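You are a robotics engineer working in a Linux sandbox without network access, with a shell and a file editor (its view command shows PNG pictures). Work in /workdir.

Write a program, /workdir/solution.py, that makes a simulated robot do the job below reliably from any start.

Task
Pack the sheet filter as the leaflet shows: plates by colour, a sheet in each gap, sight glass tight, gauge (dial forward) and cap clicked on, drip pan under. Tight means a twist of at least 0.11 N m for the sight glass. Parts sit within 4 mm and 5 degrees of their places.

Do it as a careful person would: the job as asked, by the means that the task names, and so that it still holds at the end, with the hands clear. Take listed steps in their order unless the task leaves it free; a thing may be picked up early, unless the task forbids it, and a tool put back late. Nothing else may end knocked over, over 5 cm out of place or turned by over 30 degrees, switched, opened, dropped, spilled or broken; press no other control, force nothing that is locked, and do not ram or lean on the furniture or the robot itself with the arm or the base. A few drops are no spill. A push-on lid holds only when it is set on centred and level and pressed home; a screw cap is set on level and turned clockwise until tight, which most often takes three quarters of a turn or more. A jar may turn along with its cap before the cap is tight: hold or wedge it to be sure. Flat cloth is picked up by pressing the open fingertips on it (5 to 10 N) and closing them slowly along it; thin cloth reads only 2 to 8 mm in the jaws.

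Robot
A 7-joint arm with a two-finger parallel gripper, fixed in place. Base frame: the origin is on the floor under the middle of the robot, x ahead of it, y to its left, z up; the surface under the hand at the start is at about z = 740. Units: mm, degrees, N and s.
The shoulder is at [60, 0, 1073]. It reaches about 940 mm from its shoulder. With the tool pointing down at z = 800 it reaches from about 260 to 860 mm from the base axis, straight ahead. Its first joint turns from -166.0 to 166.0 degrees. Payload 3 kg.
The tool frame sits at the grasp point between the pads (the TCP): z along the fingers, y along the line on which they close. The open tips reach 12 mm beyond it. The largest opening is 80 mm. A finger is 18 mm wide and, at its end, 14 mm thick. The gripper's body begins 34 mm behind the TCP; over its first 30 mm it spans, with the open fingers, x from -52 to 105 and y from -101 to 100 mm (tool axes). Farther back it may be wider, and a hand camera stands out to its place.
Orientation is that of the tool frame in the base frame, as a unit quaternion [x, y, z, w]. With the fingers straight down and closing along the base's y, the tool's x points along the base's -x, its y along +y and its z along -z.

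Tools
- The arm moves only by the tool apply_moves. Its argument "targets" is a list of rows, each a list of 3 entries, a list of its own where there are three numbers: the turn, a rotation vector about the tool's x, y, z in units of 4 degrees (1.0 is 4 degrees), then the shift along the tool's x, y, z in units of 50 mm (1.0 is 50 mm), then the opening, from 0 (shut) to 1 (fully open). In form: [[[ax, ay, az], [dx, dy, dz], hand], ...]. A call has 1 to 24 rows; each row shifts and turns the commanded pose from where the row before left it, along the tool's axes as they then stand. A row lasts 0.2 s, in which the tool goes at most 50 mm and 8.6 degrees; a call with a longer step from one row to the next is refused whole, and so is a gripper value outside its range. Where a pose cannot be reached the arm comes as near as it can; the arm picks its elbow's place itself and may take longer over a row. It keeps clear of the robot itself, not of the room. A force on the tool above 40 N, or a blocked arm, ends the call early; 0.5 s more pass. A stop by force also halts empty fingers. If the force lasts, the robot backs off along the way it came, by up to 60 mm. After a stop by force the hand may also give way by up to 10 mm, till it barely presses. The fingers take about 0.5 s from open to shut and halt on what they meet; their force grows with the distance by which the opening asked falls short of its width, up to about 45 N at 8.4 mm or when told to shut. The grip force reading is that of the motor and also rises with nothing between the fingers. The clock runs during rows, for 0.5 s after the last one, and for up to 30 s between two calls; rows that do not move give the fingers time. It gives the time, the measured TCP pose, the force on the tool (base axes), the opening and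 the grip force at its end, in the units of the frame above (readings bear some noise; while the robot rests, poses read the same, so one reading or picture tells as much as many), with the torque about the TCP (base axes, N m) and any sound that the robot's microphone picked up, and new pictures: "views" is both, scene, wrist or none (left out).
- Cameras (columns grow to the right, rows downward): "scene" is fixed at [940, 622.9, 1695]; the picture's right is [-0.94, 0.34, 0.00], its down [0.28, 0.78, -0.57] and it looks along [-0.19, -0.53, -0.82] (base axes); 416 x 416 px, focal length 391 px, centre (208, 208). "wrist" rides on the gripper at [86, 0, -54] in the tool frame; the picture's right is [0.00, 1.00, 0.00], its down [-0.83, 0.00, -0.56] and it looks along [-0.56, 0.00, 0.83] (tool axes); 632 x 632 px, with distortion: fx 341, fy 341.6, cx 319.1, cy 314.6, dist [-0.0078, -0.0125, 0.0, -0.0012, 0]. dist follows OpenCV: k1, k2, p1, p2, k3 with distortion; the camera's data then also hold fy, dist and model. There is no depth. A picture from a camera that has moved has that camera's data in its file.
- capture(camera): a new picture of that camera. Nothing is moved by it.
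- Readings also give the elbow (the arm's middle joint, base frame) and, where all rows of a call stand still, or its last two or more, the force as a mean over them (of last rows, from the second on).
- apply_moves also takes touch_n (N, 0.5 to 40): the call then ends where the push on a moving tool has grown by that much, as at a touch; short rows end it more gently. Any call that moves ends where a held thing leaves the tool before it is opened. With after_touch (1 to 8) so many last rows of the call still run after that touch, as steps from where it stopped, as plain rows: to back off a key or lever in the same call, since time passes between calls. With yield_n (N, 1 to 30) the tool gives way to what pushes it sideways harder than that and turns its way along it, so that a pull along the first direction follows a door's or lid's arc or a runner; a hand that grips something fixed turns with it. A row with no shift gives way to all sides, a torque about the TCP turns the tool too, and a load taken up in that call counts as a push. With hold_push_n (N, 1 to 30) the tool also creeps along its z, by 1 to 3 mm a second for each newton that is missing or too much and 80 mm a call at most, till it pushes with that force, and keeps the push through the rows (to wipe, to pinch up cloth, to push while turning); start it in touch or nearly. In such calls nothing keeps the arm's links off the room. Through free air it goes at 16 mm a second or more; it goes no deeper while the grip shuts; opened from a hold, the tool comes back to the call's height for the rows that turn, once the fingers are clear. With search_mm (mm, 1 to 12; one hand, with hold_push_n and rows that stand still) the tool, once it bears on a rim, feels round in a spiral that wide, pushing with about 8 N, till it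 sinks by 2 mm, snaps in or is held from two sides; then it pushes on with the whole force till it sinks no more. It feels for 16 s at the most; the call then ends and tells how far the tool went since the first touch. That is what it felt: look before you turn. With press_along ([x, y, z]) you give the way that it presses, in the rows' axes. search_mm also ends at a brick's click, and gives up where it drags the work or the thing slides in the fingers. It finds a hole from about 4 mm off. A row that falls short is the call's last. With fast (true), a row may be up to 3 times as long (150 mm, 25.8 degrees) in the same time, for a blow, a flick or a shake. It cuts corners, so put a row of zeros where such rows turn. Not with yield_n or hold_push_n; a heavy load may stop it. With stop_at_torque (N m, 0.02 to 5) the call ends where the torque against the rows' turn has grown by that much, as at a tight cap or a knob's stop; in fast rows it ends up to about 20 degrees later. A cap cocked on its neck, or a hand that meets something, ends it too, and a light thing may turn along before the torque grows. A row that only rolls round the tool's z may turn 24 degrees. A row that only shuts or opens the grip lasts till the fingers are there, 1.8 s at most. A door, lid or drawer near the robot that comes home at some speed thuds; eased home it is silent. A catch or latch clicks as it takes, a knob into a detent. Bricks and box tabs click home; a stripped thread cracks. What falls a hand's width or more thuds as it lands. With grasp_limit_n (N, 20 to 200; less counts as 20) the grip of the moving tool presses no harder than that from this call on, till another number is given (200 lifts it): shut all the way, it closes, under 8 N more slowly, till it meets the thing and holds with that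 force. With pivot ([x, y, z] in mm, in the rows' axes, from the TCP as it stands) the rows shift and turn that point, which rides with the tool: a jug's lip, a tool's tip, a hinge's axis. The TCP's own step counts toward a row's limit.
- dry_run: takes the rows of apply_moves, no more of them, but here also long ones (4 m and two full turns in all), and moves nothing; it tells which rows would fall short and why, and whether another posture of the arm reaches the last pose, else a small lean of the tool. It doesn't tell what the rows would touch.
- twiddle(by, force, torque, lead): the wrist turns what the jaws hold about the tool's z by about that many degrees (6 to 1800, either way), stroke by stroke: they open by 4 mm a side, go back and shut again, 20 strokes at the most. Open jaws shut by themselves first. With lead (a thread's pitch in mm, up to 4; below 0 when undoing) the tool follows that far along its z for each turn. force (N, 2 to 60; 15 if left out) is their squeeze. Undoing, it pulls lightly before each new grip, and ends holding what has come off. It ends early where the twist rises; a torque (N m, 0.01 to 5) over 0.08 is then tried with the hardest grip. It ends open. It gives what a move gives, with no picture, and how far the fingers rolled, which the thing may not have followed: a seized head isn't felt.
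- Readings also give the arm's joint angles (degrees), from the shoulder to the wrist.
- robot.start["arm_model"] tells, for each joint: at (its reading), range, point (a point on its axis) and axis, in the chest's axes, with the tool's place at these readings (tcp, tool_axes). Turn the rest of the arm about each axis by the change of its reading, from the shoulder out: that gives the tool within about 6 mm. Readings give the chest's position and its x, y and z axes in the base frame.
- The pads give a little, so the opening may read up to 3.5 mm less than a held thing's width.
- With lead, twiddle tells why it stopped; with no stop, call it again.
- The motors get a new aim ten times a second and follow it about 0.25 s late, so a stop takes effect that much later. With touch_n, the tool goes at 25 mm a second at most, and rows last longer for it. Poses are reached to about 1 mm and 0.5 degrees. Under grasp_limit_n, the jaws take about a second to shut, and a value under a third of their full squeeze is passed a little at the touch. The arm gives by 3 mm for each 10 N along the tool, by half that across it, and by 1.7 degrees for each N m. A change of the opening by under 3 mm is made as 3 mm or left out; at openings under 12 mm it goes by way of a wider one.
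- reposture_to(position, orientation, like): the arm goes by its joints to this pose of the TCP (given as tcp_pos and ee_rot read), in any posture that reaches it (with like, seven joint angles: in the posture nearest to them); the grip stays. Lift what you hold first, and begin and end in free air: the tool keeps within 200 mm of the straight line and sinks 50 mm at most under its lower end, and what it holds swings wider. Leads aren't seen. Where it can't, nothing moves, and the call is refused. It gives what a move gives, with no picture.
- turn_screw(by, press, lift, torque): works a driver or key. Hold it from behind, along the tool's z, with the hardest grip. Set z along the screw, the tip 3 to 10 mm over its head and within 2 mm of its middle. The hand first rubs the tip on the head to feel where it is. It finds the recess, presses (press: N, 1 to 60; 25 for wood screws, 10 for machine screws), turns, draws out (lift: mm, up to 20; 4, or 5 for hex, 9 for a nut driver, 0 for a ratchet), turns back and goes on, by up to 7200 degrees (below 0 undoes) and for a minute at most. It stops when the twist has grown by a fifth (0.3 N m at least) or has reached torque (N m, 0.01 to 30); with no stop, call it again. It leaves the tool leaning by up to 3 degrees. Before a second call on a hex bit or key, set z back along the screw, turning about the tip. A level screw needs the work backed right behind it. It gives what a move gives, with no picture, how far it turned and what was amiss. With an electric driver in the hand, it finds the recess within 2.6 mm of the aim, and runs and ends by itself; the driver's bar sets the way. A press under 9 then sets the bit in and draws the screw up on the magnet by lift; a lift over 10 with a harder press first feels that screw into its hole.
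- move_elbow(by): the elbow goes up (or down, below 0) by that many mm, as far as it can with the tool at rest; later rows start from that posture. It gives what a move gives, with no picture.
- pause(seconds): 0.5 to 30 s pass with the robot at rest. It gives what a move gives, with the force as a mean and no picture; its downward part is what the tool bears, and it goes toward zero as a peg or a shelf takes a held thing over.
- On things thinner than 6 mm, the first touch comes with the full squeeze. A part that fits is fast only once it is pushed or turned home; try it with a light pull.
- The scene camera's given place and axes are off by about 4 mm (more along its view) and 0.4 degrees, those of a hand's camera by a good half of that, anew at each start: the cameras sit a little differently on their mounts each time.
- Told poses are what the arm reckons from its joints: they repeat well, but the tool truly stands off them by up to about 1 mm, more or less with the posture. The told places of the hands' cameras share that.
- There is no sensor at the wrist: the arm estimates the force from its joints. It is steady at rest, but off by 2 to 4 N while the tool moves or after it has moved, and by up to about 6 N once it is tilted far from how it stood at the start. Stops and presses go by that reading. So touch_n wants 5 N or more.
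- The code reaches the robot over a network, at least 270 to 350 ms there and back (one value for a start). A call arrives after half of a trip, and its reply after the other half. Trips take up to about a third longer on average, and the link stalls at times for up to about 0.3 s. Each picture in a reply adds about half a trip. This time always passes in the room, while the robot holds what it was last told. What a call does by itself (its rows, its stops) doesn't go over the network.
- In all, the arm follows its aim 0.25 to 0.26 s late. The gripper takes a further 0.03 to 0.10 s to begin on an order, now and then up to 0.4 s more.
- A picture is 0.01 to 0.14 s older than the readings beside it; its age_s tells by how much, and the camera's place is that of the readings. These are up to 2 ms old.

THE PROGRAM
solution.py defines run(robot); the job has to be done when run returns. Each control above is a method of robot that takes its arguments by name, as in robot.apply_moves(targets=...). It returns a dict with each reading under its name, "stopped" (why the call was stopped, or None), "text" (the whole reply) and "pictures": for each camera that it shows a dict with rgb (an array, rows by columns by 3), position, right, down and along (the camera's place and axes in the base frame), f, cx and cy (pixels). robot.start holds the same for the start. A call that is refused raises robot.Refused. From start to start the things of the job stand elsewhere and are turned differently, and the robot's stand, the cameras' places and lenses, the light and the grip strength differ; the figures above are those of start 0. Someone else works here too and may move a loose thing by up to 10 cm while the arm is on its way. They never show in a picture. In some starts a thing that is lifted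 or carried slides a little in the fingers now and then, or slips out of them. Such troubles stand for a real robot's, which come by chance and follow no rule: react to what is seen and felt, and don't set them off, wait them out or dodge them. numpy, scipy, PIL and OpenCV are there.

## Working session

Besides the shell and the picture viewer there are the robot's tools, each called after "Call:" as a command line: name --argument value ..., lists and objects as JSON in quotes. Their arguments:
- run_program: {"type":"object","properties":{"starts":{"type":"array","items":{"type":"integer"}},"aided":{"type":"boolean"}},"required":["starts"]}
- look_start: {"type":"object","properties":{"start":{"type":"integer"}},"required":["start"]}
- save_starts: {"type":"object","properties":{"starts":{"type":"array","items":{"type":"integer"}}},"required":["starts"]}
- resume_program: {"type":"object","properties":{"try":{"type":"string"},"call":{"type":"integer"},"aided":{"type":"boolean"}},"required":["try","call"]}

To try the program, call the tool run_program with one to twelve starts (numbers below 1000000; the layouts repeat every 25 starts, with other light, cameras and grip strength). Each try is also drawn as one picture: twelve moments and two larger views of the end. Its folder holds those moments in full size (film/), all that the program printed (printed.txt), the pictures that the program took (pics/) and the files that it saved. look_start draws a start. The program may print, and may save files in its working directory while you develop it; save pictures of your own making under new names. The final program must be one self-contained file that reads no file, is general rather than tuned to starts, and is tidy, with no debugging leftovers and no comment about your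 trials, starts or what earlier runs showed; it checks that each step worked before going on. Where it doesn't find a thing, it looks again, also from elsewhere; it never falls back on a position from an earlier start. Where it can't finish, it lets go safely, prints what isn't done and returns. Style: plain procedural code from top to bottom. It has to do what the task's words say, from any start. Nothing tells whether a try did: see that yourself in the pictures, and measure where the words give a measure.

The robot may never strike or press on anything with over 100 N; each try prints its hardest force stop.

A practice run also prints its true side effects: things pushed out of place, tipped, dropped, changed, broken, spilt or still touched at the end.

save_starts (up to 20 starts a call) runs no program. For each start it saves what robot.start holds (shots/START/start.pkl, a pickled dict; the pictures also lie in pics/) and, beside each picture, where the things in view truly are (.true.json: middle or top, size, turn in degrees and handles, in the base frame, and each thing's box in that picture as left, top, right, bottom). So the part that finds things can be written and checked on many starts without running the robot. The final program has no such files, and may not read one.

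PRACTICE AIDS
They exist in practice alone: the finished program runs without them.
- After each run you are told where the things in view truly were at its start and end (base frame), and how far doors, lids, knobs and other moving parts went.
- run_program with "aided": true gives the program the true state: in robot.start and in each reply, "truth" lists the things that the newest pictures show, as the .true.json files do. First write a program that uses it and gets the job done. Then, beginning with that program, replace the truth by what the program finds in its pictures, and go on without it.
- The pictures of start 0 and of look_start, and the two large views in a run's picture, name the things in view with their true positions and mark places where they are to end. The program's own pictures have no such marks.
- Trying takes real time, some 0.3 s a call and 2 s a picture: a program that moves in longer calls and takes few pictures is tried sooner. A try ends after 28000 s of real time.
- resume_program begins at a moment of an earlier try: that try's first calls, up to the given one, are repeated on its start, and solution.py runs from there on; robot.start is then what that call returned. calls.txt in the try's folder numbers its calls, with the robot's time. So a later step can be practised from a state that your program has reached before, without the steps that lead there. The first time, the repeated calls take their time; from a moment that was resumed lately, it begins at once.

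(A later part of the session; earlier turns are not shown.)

Call:
run_program --starts '[52,53,58,59,60,37,38,40]'

```text
start 52: the program ran to its end; ended at 963 s after 385 calls; force stops 0; side effects: none; picture: runs/026_start52/film.png
truly, at the start (base frame, mm): inlet plate middle [793.0, 357.0, 813.0], turned -90.0 degrees; outlet plate middle [794.0, 257.0, 813.0], turned -90.0 degrees; inlet plate middle [793.0, 307.0, 813.0], turned -90.0 degrees; outlet plate middle [794.0, 207.0, 813.0], turned -90.0 degrees; filter sheet middle [496.0, 279.0, 810.0], turned -98.0 degrees; filter sheet middle [491.0, 242.0, 810.0], turned -98.0 degrees; filter sheet middle [486.0, 204.0, 810.0], turned -98.0 degrees; filter sheet middle [481.0, 166.0, 810.0], turned -98.0 degrees; filter sheet middle [476.0, 129.0, 810.0], turned -98.0 degrees; drip pan middle [636.0, -99.0, 755.0], turned -95.0 degrees; pressure gauge middle [607.0, -215.0, 790.0], turned -108.0 degrees; sight glass middle [701.0, -240.0, 764.0], turned -13.0 degrees; vent cap middle [747.0, -261.0, 757.0], turned -108.0 degrees; sheet holder middle [486.0, 204.0, 757.0], turned -98.0 degrees
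truly, at the end (base frame, mm): inlet plate middle [661.0, 103.0, 843.0], turned -90.0 degrees; outlet plate middle [661.0, 78.0, 843.0], turned -90.0 degrees; inlet plate middle [662.0, 51.0, 843.0], turned -90.0 degrees; outlet plate middle [661.0, 26.0, 843.0], turned -90.0 degrees; filter sheet middle [661.0, 118.0, 840.0], turned -90.0 degrees; filter sheet middle [661.0, 91.0, 840.0], turned -90.0 degrees; filter sheet middle [660.0, 65.0, 840.0], turned -90.0 degrees; filter sheet middle [661.0, 39.0, 840.0], turned -90.0 degrees; filter sheet middle [661.0, 13.0, 840.0], turned -90.0 degrees; drip pan middle [641.0, 65.0, 755.0], turned -90.0 degrees; pressure gauge middle [662.0, 179.0, 895.0], turned -90.0 degrees; sight glass middle [660.0, -49.0, 891.0], turned -80.0 degrees; vent cap middle [660.0, -49.0, 928.0], turned -64.0 degrees; sheet holder middle [489.0, 230.0, 757.0], turned -97.0 degrees
The filter is packed.
1223

start 53: the program did not end by itself; ended at 43 s after 20 calls; force stops 0; side effects: none; picture: runs/026_start53/film.png
truly, at the start (base frame, mm): inlet plate middle [402.0, -203.0, 813.0], turned 72.0 degrees; outlet plate middle [433.0, -108.0, 813.0], turned 72.0 degrees; inlet plate middle [417.0, -156.0, 813.0], turned 72.0 degrees; outlet plate middle [448.0, -61.0, 813.0], turned 72.0 degrees; filter sheet middle [594.0, -229.0, 810.0], turned 55.0 degrees; filter sheet middle [616.0, -198.0, 810.0], turned 55.0 degrees; filter sheet middle [638.0, -167.0, 810.0], turned 55.0 degrees; filter sheet middle [660.0, -136.0, 810.0], turned 55.0 degrees; filter sheet middle [682.0, -105.0, 810.0], turned 55.0 degrees; drip pan middle [550.0, 316.0, 755.0], turned 110.0 degrees; pressure gauge middle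 [607.0, 497.0, 790.0], turned 101.0 degrees; sight glass middle [524.0, 492.0, 764.0], turned -58.0 degrees; vent cap middle [463.0, 470.0, 757.0], turned 101.0 degrees; plate holder middle [425.0, -132.0, 753.0], turned 72.0 degrees; sheet holder middle [638.0, -167.0, 757.0], turned 55.0 degrees
truly, at the end (base frame, mm): inlet plate middle [402.0, -203.0, 813.0], turned 72.0 degrees; outlet plate middle [433.0, -108.0, 813.0], turned 72.0 degrees; inlet plate middle [417.0, -156.0, 813.0], turned 72.0 degrees; outlet plate middle [448.0, -61.0, 813.0], turned 72.0 degrees; filter sheet middle [594.0, -229.0, 810.0], turned 55.0 degrees; filter sheet middle [616.0, -198.0, 810.0], turned 55.0 degrees; filter sheet middle [638.0, -167.0, 810.0], turned 55.0 degrees; filter sheet middle [660.0, -136.0, 810.0], turned 55.0 degrees; filter sheet middle [682.0, -105.0, 810.0], turned 55.0 degrees; drip pan middle [550.0, 316.0, 755.0], turned 110.0 degrees; pressure gauge middle [607.0, 497.0, 790.0], turned 101.0 degrees; sight glass middle [524.0, 492.0, 764.0], turned -58.0 degrees; vent cap middle [463.0, 470.0, 757.0], turned 101.0 degrees; leaflet middle [310.0, 383.0, 873.0], turned 91.0 degrees; fittings board middle [537.0, 484.0, 752.0], turned 101.0 degrees; oak stave middle [582.0, 631.0, 800.0], turned 90.0 degrees

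start 58: the program ran to its end; ended at 987 s after 376 calls; force stops 0; side effects: none; picture: runs/026_start58/film.png
truly, at the start (base frame, mm): inlet plate middle [513.0, -180.0, 813.0], turned 81.0 degrees; outlet plate middle [528.0, -81.0, 813.0], turned 81.0 degrees; inlet plate middle [520.0, -131.0, 813.0], turned 81.0 degrees; outlet plate middle [536.0, -32.0, 813.0], turned 81.0 degrees; filter sheet middle [861.0, -78.0, 810.0], turned 90.0 degrees; filter sheet middle [861.0, -40.0, 810.0], turned 90.0 degrees; filter sheet middle [861.0, -2.0, 810.0], turned 90.0 degrees; filter sheet middle [861.0, 36.0, 810.0], turned 90.0 degrees; filter sheet middle [861.0, 74.0, 810.0], turned 90.0 degrees; drip pan middle [730.0, 328.0, 755.0], turned 121.0 degrees; pressure gauge middle [794.0, 482.0, 790.0], turned 79.0 degrees; sight glass middle [702.0, 502.0, 764.0], turned 120.0 degrees; vent cap middle [650.0, 510.0, 757.0], turned 79.0 degrees; plate holder middle [524.0, -106.0, 753.0], turned 81.0 degrees
truly, at the end (base frame, mm): inlet plate middle [640.0, 97.0, 843.0], turned 90.0 degrees; outlet plate middle [639.0, 121.0, 843.0], turned 90.0 degrees; inlet plate middle [640.0, 149.0, 843.0], turned 90.0 degrees; outlet plate middle [640.0, 174.0, 843.0], turned 90.0 degrees; filter sheet middle [640.0, 187.0, 840.0], turned 90.0 degrees; filter sheet middle [640.0, 161.0, 840.0], turned 90.0 degrees; filter sheet middle [639.0, 134.0, 840.0], turned 90.0 degrees; filter sheet middle [640.0, 109.0, 840.0], turned 90.0 degrees; filter sheet middle [640.0, 82.0, 840.0], turned 90.0 degrees; drip pan middle [659.0, 135.0, 755.0], turned 89.0 degrees; pressure gauge middle [638.0, 21.0, 895.0], turned 90.0 degrees; sight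 glass middle [640.0, 249.0, 891.0], turned 159.0 degrees; vent cap middle [640.0, 249.0, 928.0], turned -21.0 degrees; plate holder middle [524.0, -106.0, 753.0], turned 81.0 degrees
The filter is packed.
1161

start 59: the program ran to its end; ended at 875 s after 348 calls; force stops 0; side effects: none; picture: runs/026_start59/film.png
truly, at the start (base frame, mm): inlet plate middle [733.0, 412.0, 813.0], turned -69.0 degrees; outlet plate middle [769.0, 319.0, 813.0], turned -69.0 degrees; inlet plate middle [751.0, 366.0, 813.0], turned -69.0 degrees; outlet plate middle [787.0, 272.0, 813.0], turned -69.0 degrees; filter sheet middle [501.0, 315.0, 810.0], turned -83.0 degrees; filter sheet middle [506.0, 277.0, 810.0], turned -83.0 degrees; filter sheet middle [510.0, 239.0, 810.0], turned -83.0 degrees; filter sheet middle [515.0, 202.0, 810.0], turned -83.0 degrees; filter sheet middle [519.0, 164.0, 810.0], turned -83.0 degrees; drip pan middle [619.0, -124.0, 755.0], turned 73.0 degrees; pressure gauge middle [594.0, -254.0, 752.0], turned -17.0 degrees; sight glass middle [713.0, -286.0, 776.0], turned -79.0 degrees; vent cap middle [736.0, -282.0, 757.0], turned -79.0 degrees
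truly, at the end (base frame, mm): inlet plate middle [660.0, 104.0, 843.0], turned -90.0 degrees; outlet plate middle [661.0, 79.0, 843.0], turned -90.0 degrees; inlet plate middle [661.0, 51.0, 843.0], turned -90.0 degrees; outlet plate middle [661.0, 26.0, 843.0], turned -90.0 degrees; filter sheet middle [660.0, 13.0, 840.0], turned -90.0 degrees; filter sheet middle [660.0, 39.0, 840.0], turned -90.0 degrees; filter sheet middle [661.0, 64.0, 840.0], turned -90.0 degrees; filter sheet middle [660.0, 91.0, 840.0], turned -90.0 degrees; filter sheet middle [660.0, 118.0, 840.0], turned -90.0 degrees; drip pan middle [640.0, 65.0, 755.0], turned -90.0 degrees; pressure gauge middle [662.0, 179.0, 895.0], turned -94.0 degrees; sight glass middle [660.0, -49.0, 891.0], turned 57.0 degrees; vent cap middle [660.0, -49.0, 928.0], turned 24.0 degrees
The filter is packed.
1183

start 60: the program ran to its end; ended at 853 s after 324 calls; force stops 0; side effects: none; picture: runs/026_start60/film.png
truly, at the start (base frame, mm): inlet plate middle [419.0, -85.0, 813.0], turned 119.0 degrees; outlet plate middle [371.0, 3.0, 813.0], turned 119.0 degrees; inlet plate middle [395.0, -41.0, 813.0], turned 119.0 degrees; outlet plate middle [347.0, 47.0, 813.0], turned 119.0 degrees; filter sheet middle [717.0, -220.0, 810.0], turned 111.0 degrees; filter sheet middle [704.0, -184.0, 810.0], turned 111.0 degrees; filter sheet middle [691.0, -149.0, 810.0], turned 111.0 degrees; filter sheet middle [677.0, -113.0, 810.0], turned 111.0 degrees; filter sheet middle [664.0, -78.0, 810.0], turned 111.0 degrees; drip pan middle [656.0, 376.0, 755.0], turned 93.0 degrees; pressure gauge middle [758.0, 483.0, 790.0], turned 77.0 degrees; sight glass middle [683.0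, 501.0, 787.0], turned 77.0 degrees; vent cap middle [612.0, 534.0, 757.0], turned 41.0 degrees; leaflet middle [368.0, 326.0, 873.0], turned 95.0 degrees; oak stave middle [552.0, 631.0, 800.0], turned 90.0 degrees
truly, at the end (base frame, mm): inlet plate middle [589.0, 97.0, 843.0], turned 90.0 degrees; outlet plate middle [589.0, 122.0, 843.0], turned 90.0 degrees; inlet plate middle [589.0, 147.0, 843.0], turned 90.0 degrees; outlet plate middle [590.0, 173.0, 843.0], turned 90.0 degrees; filter sheet middle [590.0, 84.0, 840.0], turned 90.0 degrees; filter sheet middle [589.0, 109.0, 840.0], turned 90.0 degrees; filter sheet middle [589.0, 135.0, 840.0], turned 90.0 degrees; filter sheet middle [590.0, 161.0, 840.0], turned 90.0 degrees; filter sheet middle [590.0, 188.0, 840.0], turned 90.0 degrees; drip pan middle [608.0, 136.0, 755.0], turned 90.0 degrees; pressure gauge middle [588.0, 21.0, 895.0], turned 90.0 degrees; sight glass middle [590.0, 249.0, 891.0], turned 39.0 degrees; vent cap middle [590.0, 249.0, 928.0], turned -155.0 degrees; leaflet middle [368.0, 326.0, 873.0], turned 95.0 degrees
The filter is packed.
1083

start 37: the program ran to its end; ended at 2260 s after 771 calls; force stops 2, the hardest at 40 N; side effects: none; picture: runs/026_start37/film.png
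truly, at the start (base frame, mm): inlet plate middle [90.0, -528.0, 813.0], turned 27.0 degrees; outlet plate middle [179.0, -483.0, 813.0], turned 27.0 degrees; inlet plate middle [135.0, -506.0, 813.0], turned 27.0 degrees; outlet plate middle [224.0, -461.0, 813.0], turned 27.0 degrees; filter sheet middle [377.0, -729.0, 810.0], turned 34.0 degrees; filter sheet middle [408.0, -707.0, 810.0], turned 34.0 degrees; filter sheet middle [440.0, -686.0, 810.0], turned 34.0 degrees; filter sheet middle [472.0, -665.0, 810.0], turned 34.0 degrees; filter sheet middle [503.0, -644.0, 810.0], turned 34.0 degrees; drip pan middle [609.0, -314.0, 755.0], turned -92.0 degrees; pressure gauge middle [861.0, -277.0, 790.0], turned 62.0 degrees; sight glass middle [792.0, -241.0, 787.0], turned 62.0 degrees; vent cap middle [730.0, -209.0, 757.0], turned 62.0 degrees; plate holder middle [157.0, -494.0, 753.0], turned 27.0 degrees
truly, at the end (base frame, mm): inlet plate middle [450.0, -455.0, 843.0], turned 45.0 degrees; outlet plate middle [469.0, -438.0, 843.0], turned 45.0 degrees; inlet plate middle [488.0, -419.0, 843.0], turned 45.0 degrees; outlet plate middle [505.0, -400.0, 843.0], turned 45.0 degrees; filter sheet middle [515.0, -391.0, 840.0], turned 45.0 degrees; filter sheet middle [496.0, -410.0, 840.0], turned 45.0 degrees; filter sheet middle [478.0, -428.0, 840.0], turned 45.0 degrees; filter sheet middle [459.0, -446.0, 840.0], turned 45.0 degrees; filter sheet middle [441.0, -464.0, 840.0], turned 45.0 degrees; drip pan middle [521.0, -472.0, 755.0], turned 45.0 degrees; pressure gauge middle [395.0, -507.0, 895.0], turned 45.0 degrees; sight glass middle [558.0, -347.0, 891.0], turned -14.0 degrees; vent cap middle [558.0, -347.0, 928.0], turned 153.0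 degrees
Stopped: the drip pan is not where it was. Not done: drip pan.
2041

start 38: the program ran to its end; ended at 859 s after 344 calls; force stops 0; side effects: none; picture: runs/026_start38/film.png
truly, at the start (base frame, mm): inlet plate middle [418.0, -135.0, 813.0], turned 92.0 degrees; outlet plate middle [414.0, -35.0, 813.0], turned 92.0 degrees; inlet plate middle [416.0, -85.0, 813.0], turned 92.0 degrees; outlet plate middle [412.0, 15.0, 813.0], turned 92.0 degrees; filter sheet middle [673.0, -37.0, 810.0], turned 95.0 degrees; filter sheet middle [670.0, 1.0, 810.0], turned 95.0 degrees; filter sheet middle [667.0, 39.0, 810.0], turned 95.0 degrees; filter sheet middle [664.0, 77.0, 810.0], turned 95.0 degrees; filter sheet middle [661.0, 115.0, 810.0], turned 95.0 degrees; drip pan middle [612.0, 413.0, 755.0], turned 73.0 degrees; pressure gauge middle [606.0, 570.0, 790.0], turned 80.0 degrees; sight glass middle [551.0, 594.0, 764.0], turned -51.0 degrees; vent cap middle [477.0, 609.0, 757.0], turned -135.0 degrees; plate holder middle [415.0, -60.0, 753.0], turned 92.0 degrees; sheet holder middle [667.0, 39.0, 757.0], turned 95.0 degrees; leaflet middle [295.0, 380.0, 873.0], turned 91.0 degrees
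truly, at the end (base frame, mm): inlet plate middle [539.0, 197.0, 843.0], turned 90.0 degrees; outlet plate middle [540.0, 222.0, 843.0], turned 90.0 degrees; inlet plate middle [540.0, 249.0, 843.0], turned 90.0 degrees; outlet plate middle [540.0, 273.0, 843.0], turned 90.0 degrees; filter sheet middle [540.0, 286.0, 840.0], turned 90.0 degrees; filter sheet middle [541.0, 261.0, 840.0], turned 90.0 degrees; filter sheet middle [540.0, 235.0, 840.0], turned 90.0 degrees; filter sheet middle [540.0, 208.0, 840.0], turned 90.0 degrees; filter sheet middle [541.0, 182.0, 840.0], turned 90.0 degrees; drip pan middle [559.0, 234.0, 755.0], turned 90.0 degrees; pressure gauge middle [538.0, 121.0, 895.0], turned 90.0 degrees; sight glass middle [540.0, 349.0, 891.0], turned 122.0 degrees; vent cap middle [540.0, 349.0, 928.0], turned 179.0 degrees; plate holder middle [415.0, -60.0, 753.0], turned 92.0 degrees; sheet holder middle [667.0, 39.0, 757.0], turned 95.0 degrees
The filter is packed.
1118

start 40: the program ran to its end; ended at 744 s after 307 calls; force stops 0; side effects: none; picture: runs/026_start40/film.png
truly, at the start (base frame, mm): inlet plate middle [512.0, -281.0, 813.0], turned 68.0 degrees; outlet plate middle [549.0, -188.0, 813.0], turned 68.0 degrees; inlet plate middle [531.0, -235.0, 813.0], turned 68.0 degrees; outlet plate middle [568.0, -142.0, 813.0], turned 68.0 degrees; filter sheet middle [756.0, -219.0, 810.0], turned 62.0 degrees; filter sheet middle [773.0, -186.0, 810.0], turned 62.0 degrees; filter sheet middle [791.0, -152.0, 810.0], turned 62.0 degrees; filter sheet middle [809.0, -118.0, 810.0], turned 62.0 degrees; filter sheet middle [826.0, -85.0, 810.0], turned 62.0 degrees; drip pan middle [678.0, 262.0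, 755.0], turned 87.0 degrees; pressure gauge middle [706.0, 371.0, 790.0], turned 82.0 degrees; sight glass middle [630.0, 382.0, 787.0], turned 82.0 degrees; vent cap middle [560.0, 392.0, 757.0], turned 82.0 degrees; plate holder middle [540.0, -212.0, 753.0], turned 68.0 degrees; leaflet middle [405.0, 230.0, 873.0], turned 92.0 degrees; sheet holder middle [791.0, -152.0, 757.0], turned 62.0 degrees
truly, at the end (base frame, mm): inlet plate middle [640.0, -3.0, 843.0], turned 90.0 degrees; outlet plate middle [639.0, 22.0, 843.0], turned 90.0 degrees; inlet plate middle [639.0, 49.0, 843.0], turned 90.0 degrees; outlet plate middle [639.0, 74.0, 843.0], turned 90.0 degrees; filter sheet middle [640.0, 87.0, 840.0], turned 90.0 degrees; filter sheet middle [640.0, 61.0, 840.0], turned 90.0 degrees; filter sheet middle [640.0, 35.0, 840.0], turned 90.0 degrees; filter sheet middle [640.0, 10.0, 840.0], turned 90.0 degrees; filter sheet middle [639.0, -17.0, 840.0], turned 90.0 degrees; drip pan middle [658.0, 35.0, 755.0], turned 90.0 degrees; pressure gauge middle [638.0, -79.0, 895.0], turned 90.0 degrees; sight glass middle [640.0, 149.0, 891.0], turned -159.0 degrees; vent cap middle [640.0, 149.0, 928.0], turned 112.0 degrees; plate holder middle [540.0, -212.0, 753.0], turned 68.0 degrees; leaflet middle [405.0, 230.0, 873.0], turned 92.0 degrees
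The filter is packed.
948
```

```bash
cd /workdir; ls runs/026_start53 runs/026_start53/pics | head -60; cat runs/026_start53/printed.txt; cat runs/026_start53/*.txt | tail -40
```

```text
runs/026_start53:
calls.txt
film
film.png
log.pkl
log.txt
pics
printed.txt
solution.py

runs/026_start53/pics:
000_scene.json
000_scene.png
000_wrist.json
000_wrist.png
002_wrist.json
002_wrist.png
005_wrist.json
005_wrist.png
007_wrist.json
007_wrist.png
010_wrist.json
010_wrist.png
012_wrist.json
012_wrist.png
015_wrist.json
015_wrist.png
018_wrist.json
018_wrist.png
020_wrist.json
020_wrist.png
023_wrist.json
023_wrist.png
025_wrist.json
025_wrist.png
6 8.3 s capture
7 14.6 s reposture_to
8 14.9 s capture
9 18.0 s reposture_to
10 18.3 s capture
11 23.4 s reposture_to
12 23.7 s capture
13 32.1 s reposture_to
14 32.4 s capture
15 35.4 s reposture_to
16 35.7 s capture
17 38.2 s reposture_to
18 38.6 s capture
19 42.5 s reposture_to
20 42.8 s capture
  [1] 2.4 repos n0  [488.9, 248.2, 1144.4] F [0.5, 0.4, 0.7] w 80.0 0.0 q [28, -10, 2, 118, 0, 75, 0]
  [2] capture wrist
  [3] 5.5 repos n0  [555.3, 1.3, 1143.6] F [1.2, -0.6, 0.5] w 80.0 0.0 q [1, -10, -1, 118, 0, 75, 0]
  [4] capture wrist
  [5] 8.0 repos n0  [488.7, -246.9, 1144.1] F [-0.6, 1.5, 0.6] w 80.0 0.0 q [-29, -10, -1, 118, 0, 75, 0]
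  [6] capture wrist
  [7] 14.6 repos n0  [486.4, 119.7, 1064.3] F [-0.8, 2.3, 2.5] w 80.0 0.0 q [15, -17, 1, 138, 0, 59, 0]
  [8] capture wrist
  [9] 18.0 repos n0  [511.0, 179.6, 1063.9] F [-0.2, 0.4, 2.1] w 80.0 0.0 q [19, -10, 3, 131, 1, 59, 80]
  [10] capture wrist
  [11] 23.4 repos n0  [538.9, 80.0, 1064.3] F [-1.5, -0.2, 0.2] w 80.0 0.1 q [14, -10, -4, 131, -1, 59, -80]
  [12] capture wrist
filter 0.48 [538.1 134.7 740. ] yaw 89.9 tilt 0.0
ports 0.79 0.41
  [13] 32.1 repos n0  [444.3, -91.9, 1114.5] F [-0.8, 0.2, 0.7] w 80.0 0.0 q [-12, -29, -1, 141, -1, 68, 1]
  [14] capture wrist
  [15] 35.4 repos n0  [462.3, 383.3, 1092.8] F [0.0, -0.3, 2.2] w 80.0 0.1 q [39, 0, 4, 115, 0, 65, 0]
  [16] capture wrist
  [17] 38.2 repos n0  [434.6, 467.3, 1093.1] F [-0.6, 0.6, -0.4] w 80.0 0.1 q [44, 8, 7, 105, -1, 67, 58]
  [18] capture wrist
  [19] 42.5 repos n0  [544.9, 350.0, 1093.4] F [0.0, 0.7, 1.6] w 80.0 0.2 q [35, 8, 1, 105, 0, 67, -58]
  [20] capture wrist
leaflet 0.40 [255.4 230.6   0. ] yaw 1.6 tilt 0.0
plate holder 0.70 [-266.9  112.8    0. ] yaw -18.1 tilt 0.0
sheet holder 0.66 [-301.6 -100.     0. ] yaw 144.6 tilt 0.0
```

```bash
cd /workdir; cat dev/lg.sh; dev/lg.sh 026_start37 "plan drip" | cut -c1-170 | head -90
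```

```text
#!/bin/bash
# lg.sh run [from-pattern]
grep -v '^  \[' runs/$1/log.txt | sed -E 's/  +/ /g; s/\[ /[/g; s/ \]/]/g; s/ plate//; s/-0\.0?([] ])/0\1/g; s/\.0?([] ])/\1/g; s/ tilt 0.0$//; s/confirm/c/; s/ moved / /; s/colour /col/' | sed -n "/${2:-.}/,\$p" | cut -c1-190
plan drip pan: direct 51 best 51 of 1 here 166 there 64
c1 drip pan [0.2 0] col0.72 0.74 [173.9 -14.4 0] yaw -137.2
in hand drip pan 0.86 [0.2 -0.2 0.1] [0 0.1 -0.1]
set down left 0.0
c1 drip pan [0.9 0.4] col0.67 0.85 [0 -178.8 0] yaw 0.2 tilt 0.3
off 0.8 0.4
stroke -178 to -119 grip [-50 -26 17] lean 4 o22
c1 drip pan [1.1 0.3] col0.67 0.90 [-0.3 -179 0] yaw 0.3
c1 drip pan [0.2 0.1] col0.61 0.80 [0 -117.9 0.2] yaw 0.2 tilt 0.1
stroke -118 to -47 grip [0 -86 41] lean 4 o6.0
room: drag ['drip pan'] [0 71 0] lean 4
c1 drip pan [3.9 0.2] col0.77 0.44 [-0.4 -50.4 0.2] yaw 0 tilt 0.1
c2 drip pan [0.9 1] col0.33 0.35 [0 -45.8 0.2] yaw -0.8 tilt 0.1
drip pan 0.45 [-28.4 -69.6 0] yaw 19.8
plan drip pan: direct inf best 158 of 33 here 2 there 64
c1 drip pan [1.9 0.8] col0.58 0.39 [-27.2 -68 0] yaw 19.1
TROUBLE the drip pan is not where it was
c2 drip pan [2 1.4] col0.84 0.46 [-26.5 -68.9 0] yaw 18.4
drip pan 0.36 [-34.5 -72.2 0] yaw 24.5
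off 111.3 24.5
plan drip pan: direct inf best 178 of 33 here 1 there 64
c1 drip pan [1.7 0.2] col0.57 0.30 [-34.4 -70.5 0] yaw 24.3
TROUBLE the drip pan is not where it was
c2 drip pan [3.6 2.3] col0.86 0.41 [-31.2 -70.9 0] yaw 22.2
drip pan 0.84 [-0.6 -64.6 0] yaw 0
off 113.4 0.0
plan drip pan: direct inf best 125 of 33 here 2 there 64
c1 drip pan [0.5 0] col0.53 0.84 [-0.5 -64.1 0] yaw 0
TROUBLE there is no free way for the arm
c2 drip pan [0.9 0] col0.94 0.66 [-0.1 -60.8 11.2] yaw 0 tilt 0.5
off 117.6 0.5
plan drip pan: direct inf best 120 of 33 here 2 there 64
c1 drip pan [3.4 0.3] col0.92 0.33 [-0.5 -57.5 11.2] yaw -0.3 tilt 0.5
TROUBLE the drip pan is not where it was
c2 drip pan [0.6 0] col0.91 0.65 [-0.6 -60.7 11.2] yaw 0 tilt 0.5
off 117.7 0.5
plan drip pan: direct inf best 120 of 33 here 2 there 64
c1 drip pan [3.4 0.2] col0.91 0.32 [-0.6 -57.4 11.2] yaw -0.2 tilt 0.5
TROUBLE the drip pan is not where it was
c2 drip pan [0.2 0.1] col0.90 0.65 [-0.5 -60.9 11.2] yaw -0.2 tilt 0.5
off 117.5 0.5
plan drip pan: direct inf best 120 of 33 here 2 there 64
c1 drip pan [2.4 0.1] col0.78 0.21 [0.4 -58.8 11.2] yaw -0.3 tilt 0.5
TROUBLE the drip pan is not where it was
c2 drip pan [1.3 0.6] col0.88 0.69 [-1.8 -60.8 11.2] yaw 0.4 tilt 0.5
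off 117.6 0.6
plan drip pan: direct inf best 120 of 33 here 2 there 64
c1 drip pan [3.8 0.6] col0.92 0.35 [-0.8 -57.2 11.2] yaw -0.2 tilt 0.5
TROUBLE the drip pan is not where it was
c2 drip pan [0.5 0.3] col0.88 0.70 [-1.4 -60.7 11.2] yaw 0.1 tilt 0.5
off 117.7 0.5
plan drip pan: direct inf best 120 of 33 here 2 there 64
c1 drip pan [3.3 0.1] col0.83 0.28 [-0.6 -57.6 11.2] yaw 0 tilt 0.5
TROUBLE the drip pan is not where it was
c2 drip pan [0 0] col0.88 0.70 [-1.4 -60.7 11.2] yaw 0.1 tilt 0.5
off 117.7 0.5
plan drip pan: direct inf best 120 of 33 here 2 there 64
c1 drip pan [3.6 0.3] col0.86 0.33 [-0.4 -57.3 11.2] yaw -0.2 tilt 0.5
TROUBLE the drip pan is not where it was
c2 drip pan [0.1 0.1] col0.86 0.69 [-1.3 -60.9 11.2] yaw 0 tilt 0.5
off 117.6 0.5
plan drip pan: direct inf best 120 of 33 here 2 there 64
c1 drip pan [3.9 0] col0.89 0.30 [-0.5 -57.1 11.2] yaw 0 tilt 0.5
TROUBLE the drip pan is not where it was
c2 drip pan [0.2 0] col0.87 0.69 [-1.4 -60.7 11.2] yaw 0 tilt 0.5
off 117.7 0.5
TROUBLE the drip pan is not where it was
c2 drip pan [0.3 0.1] col0.86 0.69 [-1.6 -60.8 11.2] yaw 0.1 tilt 0.5
stroke -61 to -20 grip [0 -100 19] lean 6 o0
c1 drip pan [3.9 3.1] col0.45 0.19 [-4.9 -63.1 11.2] yaw 3.3 tilt 0.5
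TROUBLE the drip pan is not where it was
c2 drip pan [0.2 0] col0.86 0.69 [-1.5 -60.7 11.2] yaw 0.1 tilt 0.5
stroke -61 to -20 grip [0 -100 19] lean 6 o0
c1 drip pan [3.2 2.3] col0.51 0.21 [-3.9 -62.8 11.2] yaw 2.4 tilt 0.5
TROUBLE the drip pan is not where it was
c2 drip pan [0 0] col0.87 0.68 [-1.5 -60.7 11.2] yaw 0.1 tilt 0.5
stroke -61 to -20 grip [0 -100 19] lean 6 o0
c1 drip pan [3.6 3.2] col0.40 0.19 [-5.1 -61.3 11.2] yaw 3.3 tilt 0.5
TROUBLE the drip pan is not where it was
c2 drip pan [0.3 0] col0.89 0.71 [-1.5 -60.9 11.2] yaw 0.2 tilt 0.5
stroke -61 to -20 grip [0 -100 19] lean 6 o0
c1 drip pan [3.5 2.9] col0.49 0.19 [-4.9 -61.7 11.2] yaw 3.1 tilt 0.5
TROUBLE the drip pan is not where it was
c2 drip pan [0.4 0.2] col0.90 0.70 [-1.1 -60.9 11.2] yaw 0 tilt 0.5
stroke -61 to -20 grip [0 -100 19] lean 6 o0
c1 drip pan [1.1 1.4] col0.50 0.19 [-2.1 -61.3 11.2] yaw 1.4 tilt 0.5
TROUBLE the drip pan is not where it was
c2 drip pan [0.6 0.3] col0.86 0.66 [-1.6 -60.8 11.2] yaw 0.3 tilt 0.5
stroke -61 to -20 grip [0 -100 19] lean 6 o0
c1 drip pan [3.7 3.2] col0.41 0.22 [-5.3 -61.4 11.2] yaw 3.6 tilt 0.5
```

```bash
cd /workdir; free -m; cat /sys/fs/cgroup/memory.max /sys/fs/cgroup/memory.peak /sys/fs/cgroup/memory.events 2>/dev/null; dmesg 2>/dev/null | tail -5; ls -la --time-style=full-iso runs/026_start53 runs/026_start53/pics | cut -c24- | head -50; df -h /workdir | tail -1; ls -la --time-style=full-iso runs/025_start28 runs/025_start35 | cut -c24-
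```

```text
               total        used        free      shared  buff/cache   available
Mem:            3984         330        3211          13         671        3654
Swap:              0           0           0


nt     4096 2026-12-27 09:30:51.262003370 +0000 .
nt     4096 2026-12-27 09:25:08.737988923 +0000 ..
nt      395 1970-01-01 00:00:00.000000000 +0000 calls.txt
nt     4096 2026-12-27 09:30:50.998003359 +0000 film
nt  1191905 1970-01-01 00:00:00.000000000 +0000 film.png
nt 13721363 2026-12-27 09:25:29.097989782 +0000 log.pkl
nt     1490 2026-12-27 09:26:02.457991189 +0000 log.txt
nt     4096 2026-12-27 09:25:29.089217479 +0000 pics
nt        0 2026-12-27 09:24:47.715338707 +0000 printed.txt
nt      102 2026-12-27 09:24:47.358785682 +0000 solution.py



t   4096 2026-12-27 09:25:29.089217479 +0000 .
t   4096 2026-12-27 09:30:51.262003370 +0000 ..
t    195 1970-01-01 00:00:00.000000000 +0000 000_scene.json
t 330440 1970-01-01 00:00:00.000000000 +0000 000_scene.png
t    269 1970-01-01 00:00:00.000000000 +0000 000_wrist.json
t 529771 1970-01-01 00:00:00.000000000 +0000 000_wrist.png
t    273 1970-01-01 00:00:00.000000000 +0000 002_wrist.json
t 568566 1970-01-01 00:00:00.000000000 +0000 002_wrist.png
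t    270 1970-01-01 00:00:00.000000000 +0000 005_wrist.json
t 520064 1970-01-01 00:00:00.000000000 +0000 005_wrist.png
t    270 1970-01-01 00:00:00.000000000 +0000 007_wrist.json
t 511260 1970-01-01 00:00:00.000000000 +0000 007_wrist.png
t    271 1970-01-01 00:00:00.000000000 +0000 010_wrist.json
t 543494 1970-01-01 00:00:00.000000000 +0000 010_wrist.png
t    275 1970-01-01 00:00:00.000000000 +0000 012_wrist.json
t 546364 1970-01-01 00:00:00.000000000 +0000 012_wrist.png
t    273 1970-01-01 00:00:00.000000000 +0000 015_wrist.json
t 541489 1970-01-01 00:00:00.000000000 +0000 015_wrist.png
t    273 1970-01-01 00:00:00.000000000 +0000 018_wrist.json
t 515612 1970-01-01 00:00:00.000000000 +0000 018_wrist.png
t    272 1970-01-01 00:00:00.000000000 +0000 020_wrist.json
t 571043 1970-01-01 00:00:00.000000000 +0000 020_wrist.png
t    274 1970-01-01 00:00:00.000000000 +0000 023_wrist.json
t 535866 1970-01-01 00:00:00.000000000 +0000 023_wrist.png
t    274 1970-01-01 00:00:00.000000000 +0000 025_wrist.json
t 557870 1970-01-01 00:00:00.000000000 +0000 025_wrist.png
/dev/vda        252G  7.4G   74G  10% /


nt     4096 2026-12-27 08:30:29.349456423 +0000 .
nt     4096 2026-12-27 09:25:08.737988923 +0000 ..
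nt     4096 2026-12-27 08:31:24.421852927 +0000 .link
nt 13762688 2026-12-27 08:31:24.473852929 +0000 log.pkl
nt     1304 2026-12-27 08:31:24.473852929 +0000 log.txt
nt     4096 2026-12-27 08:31:24.413083868 +0000 pics
nt        0 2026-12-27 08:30:26.253850473 +0000 printed.txt
nt      102 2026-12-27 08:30:25.934121900 +0000 solution.py



nt     4096 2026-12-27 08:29:55.765274212 +0000 .
nt     4096 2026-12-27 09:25:08.737988923 +0000 ..
nt     4096 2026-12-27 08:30:41.634658610 +0000 .link
nt 13762193 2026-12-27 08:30:41.657851123 +0000 log.pkl
nt     1470 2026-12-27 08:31:19.549852721 +0000 log.txt
nt     4096 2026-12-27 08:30:41.633686580 +0000 pics
nt        0 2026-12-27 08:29:55.006214829 +0000 printed.txt
nt      102 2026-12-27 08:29:54.731802493 +0000 solution.py
```

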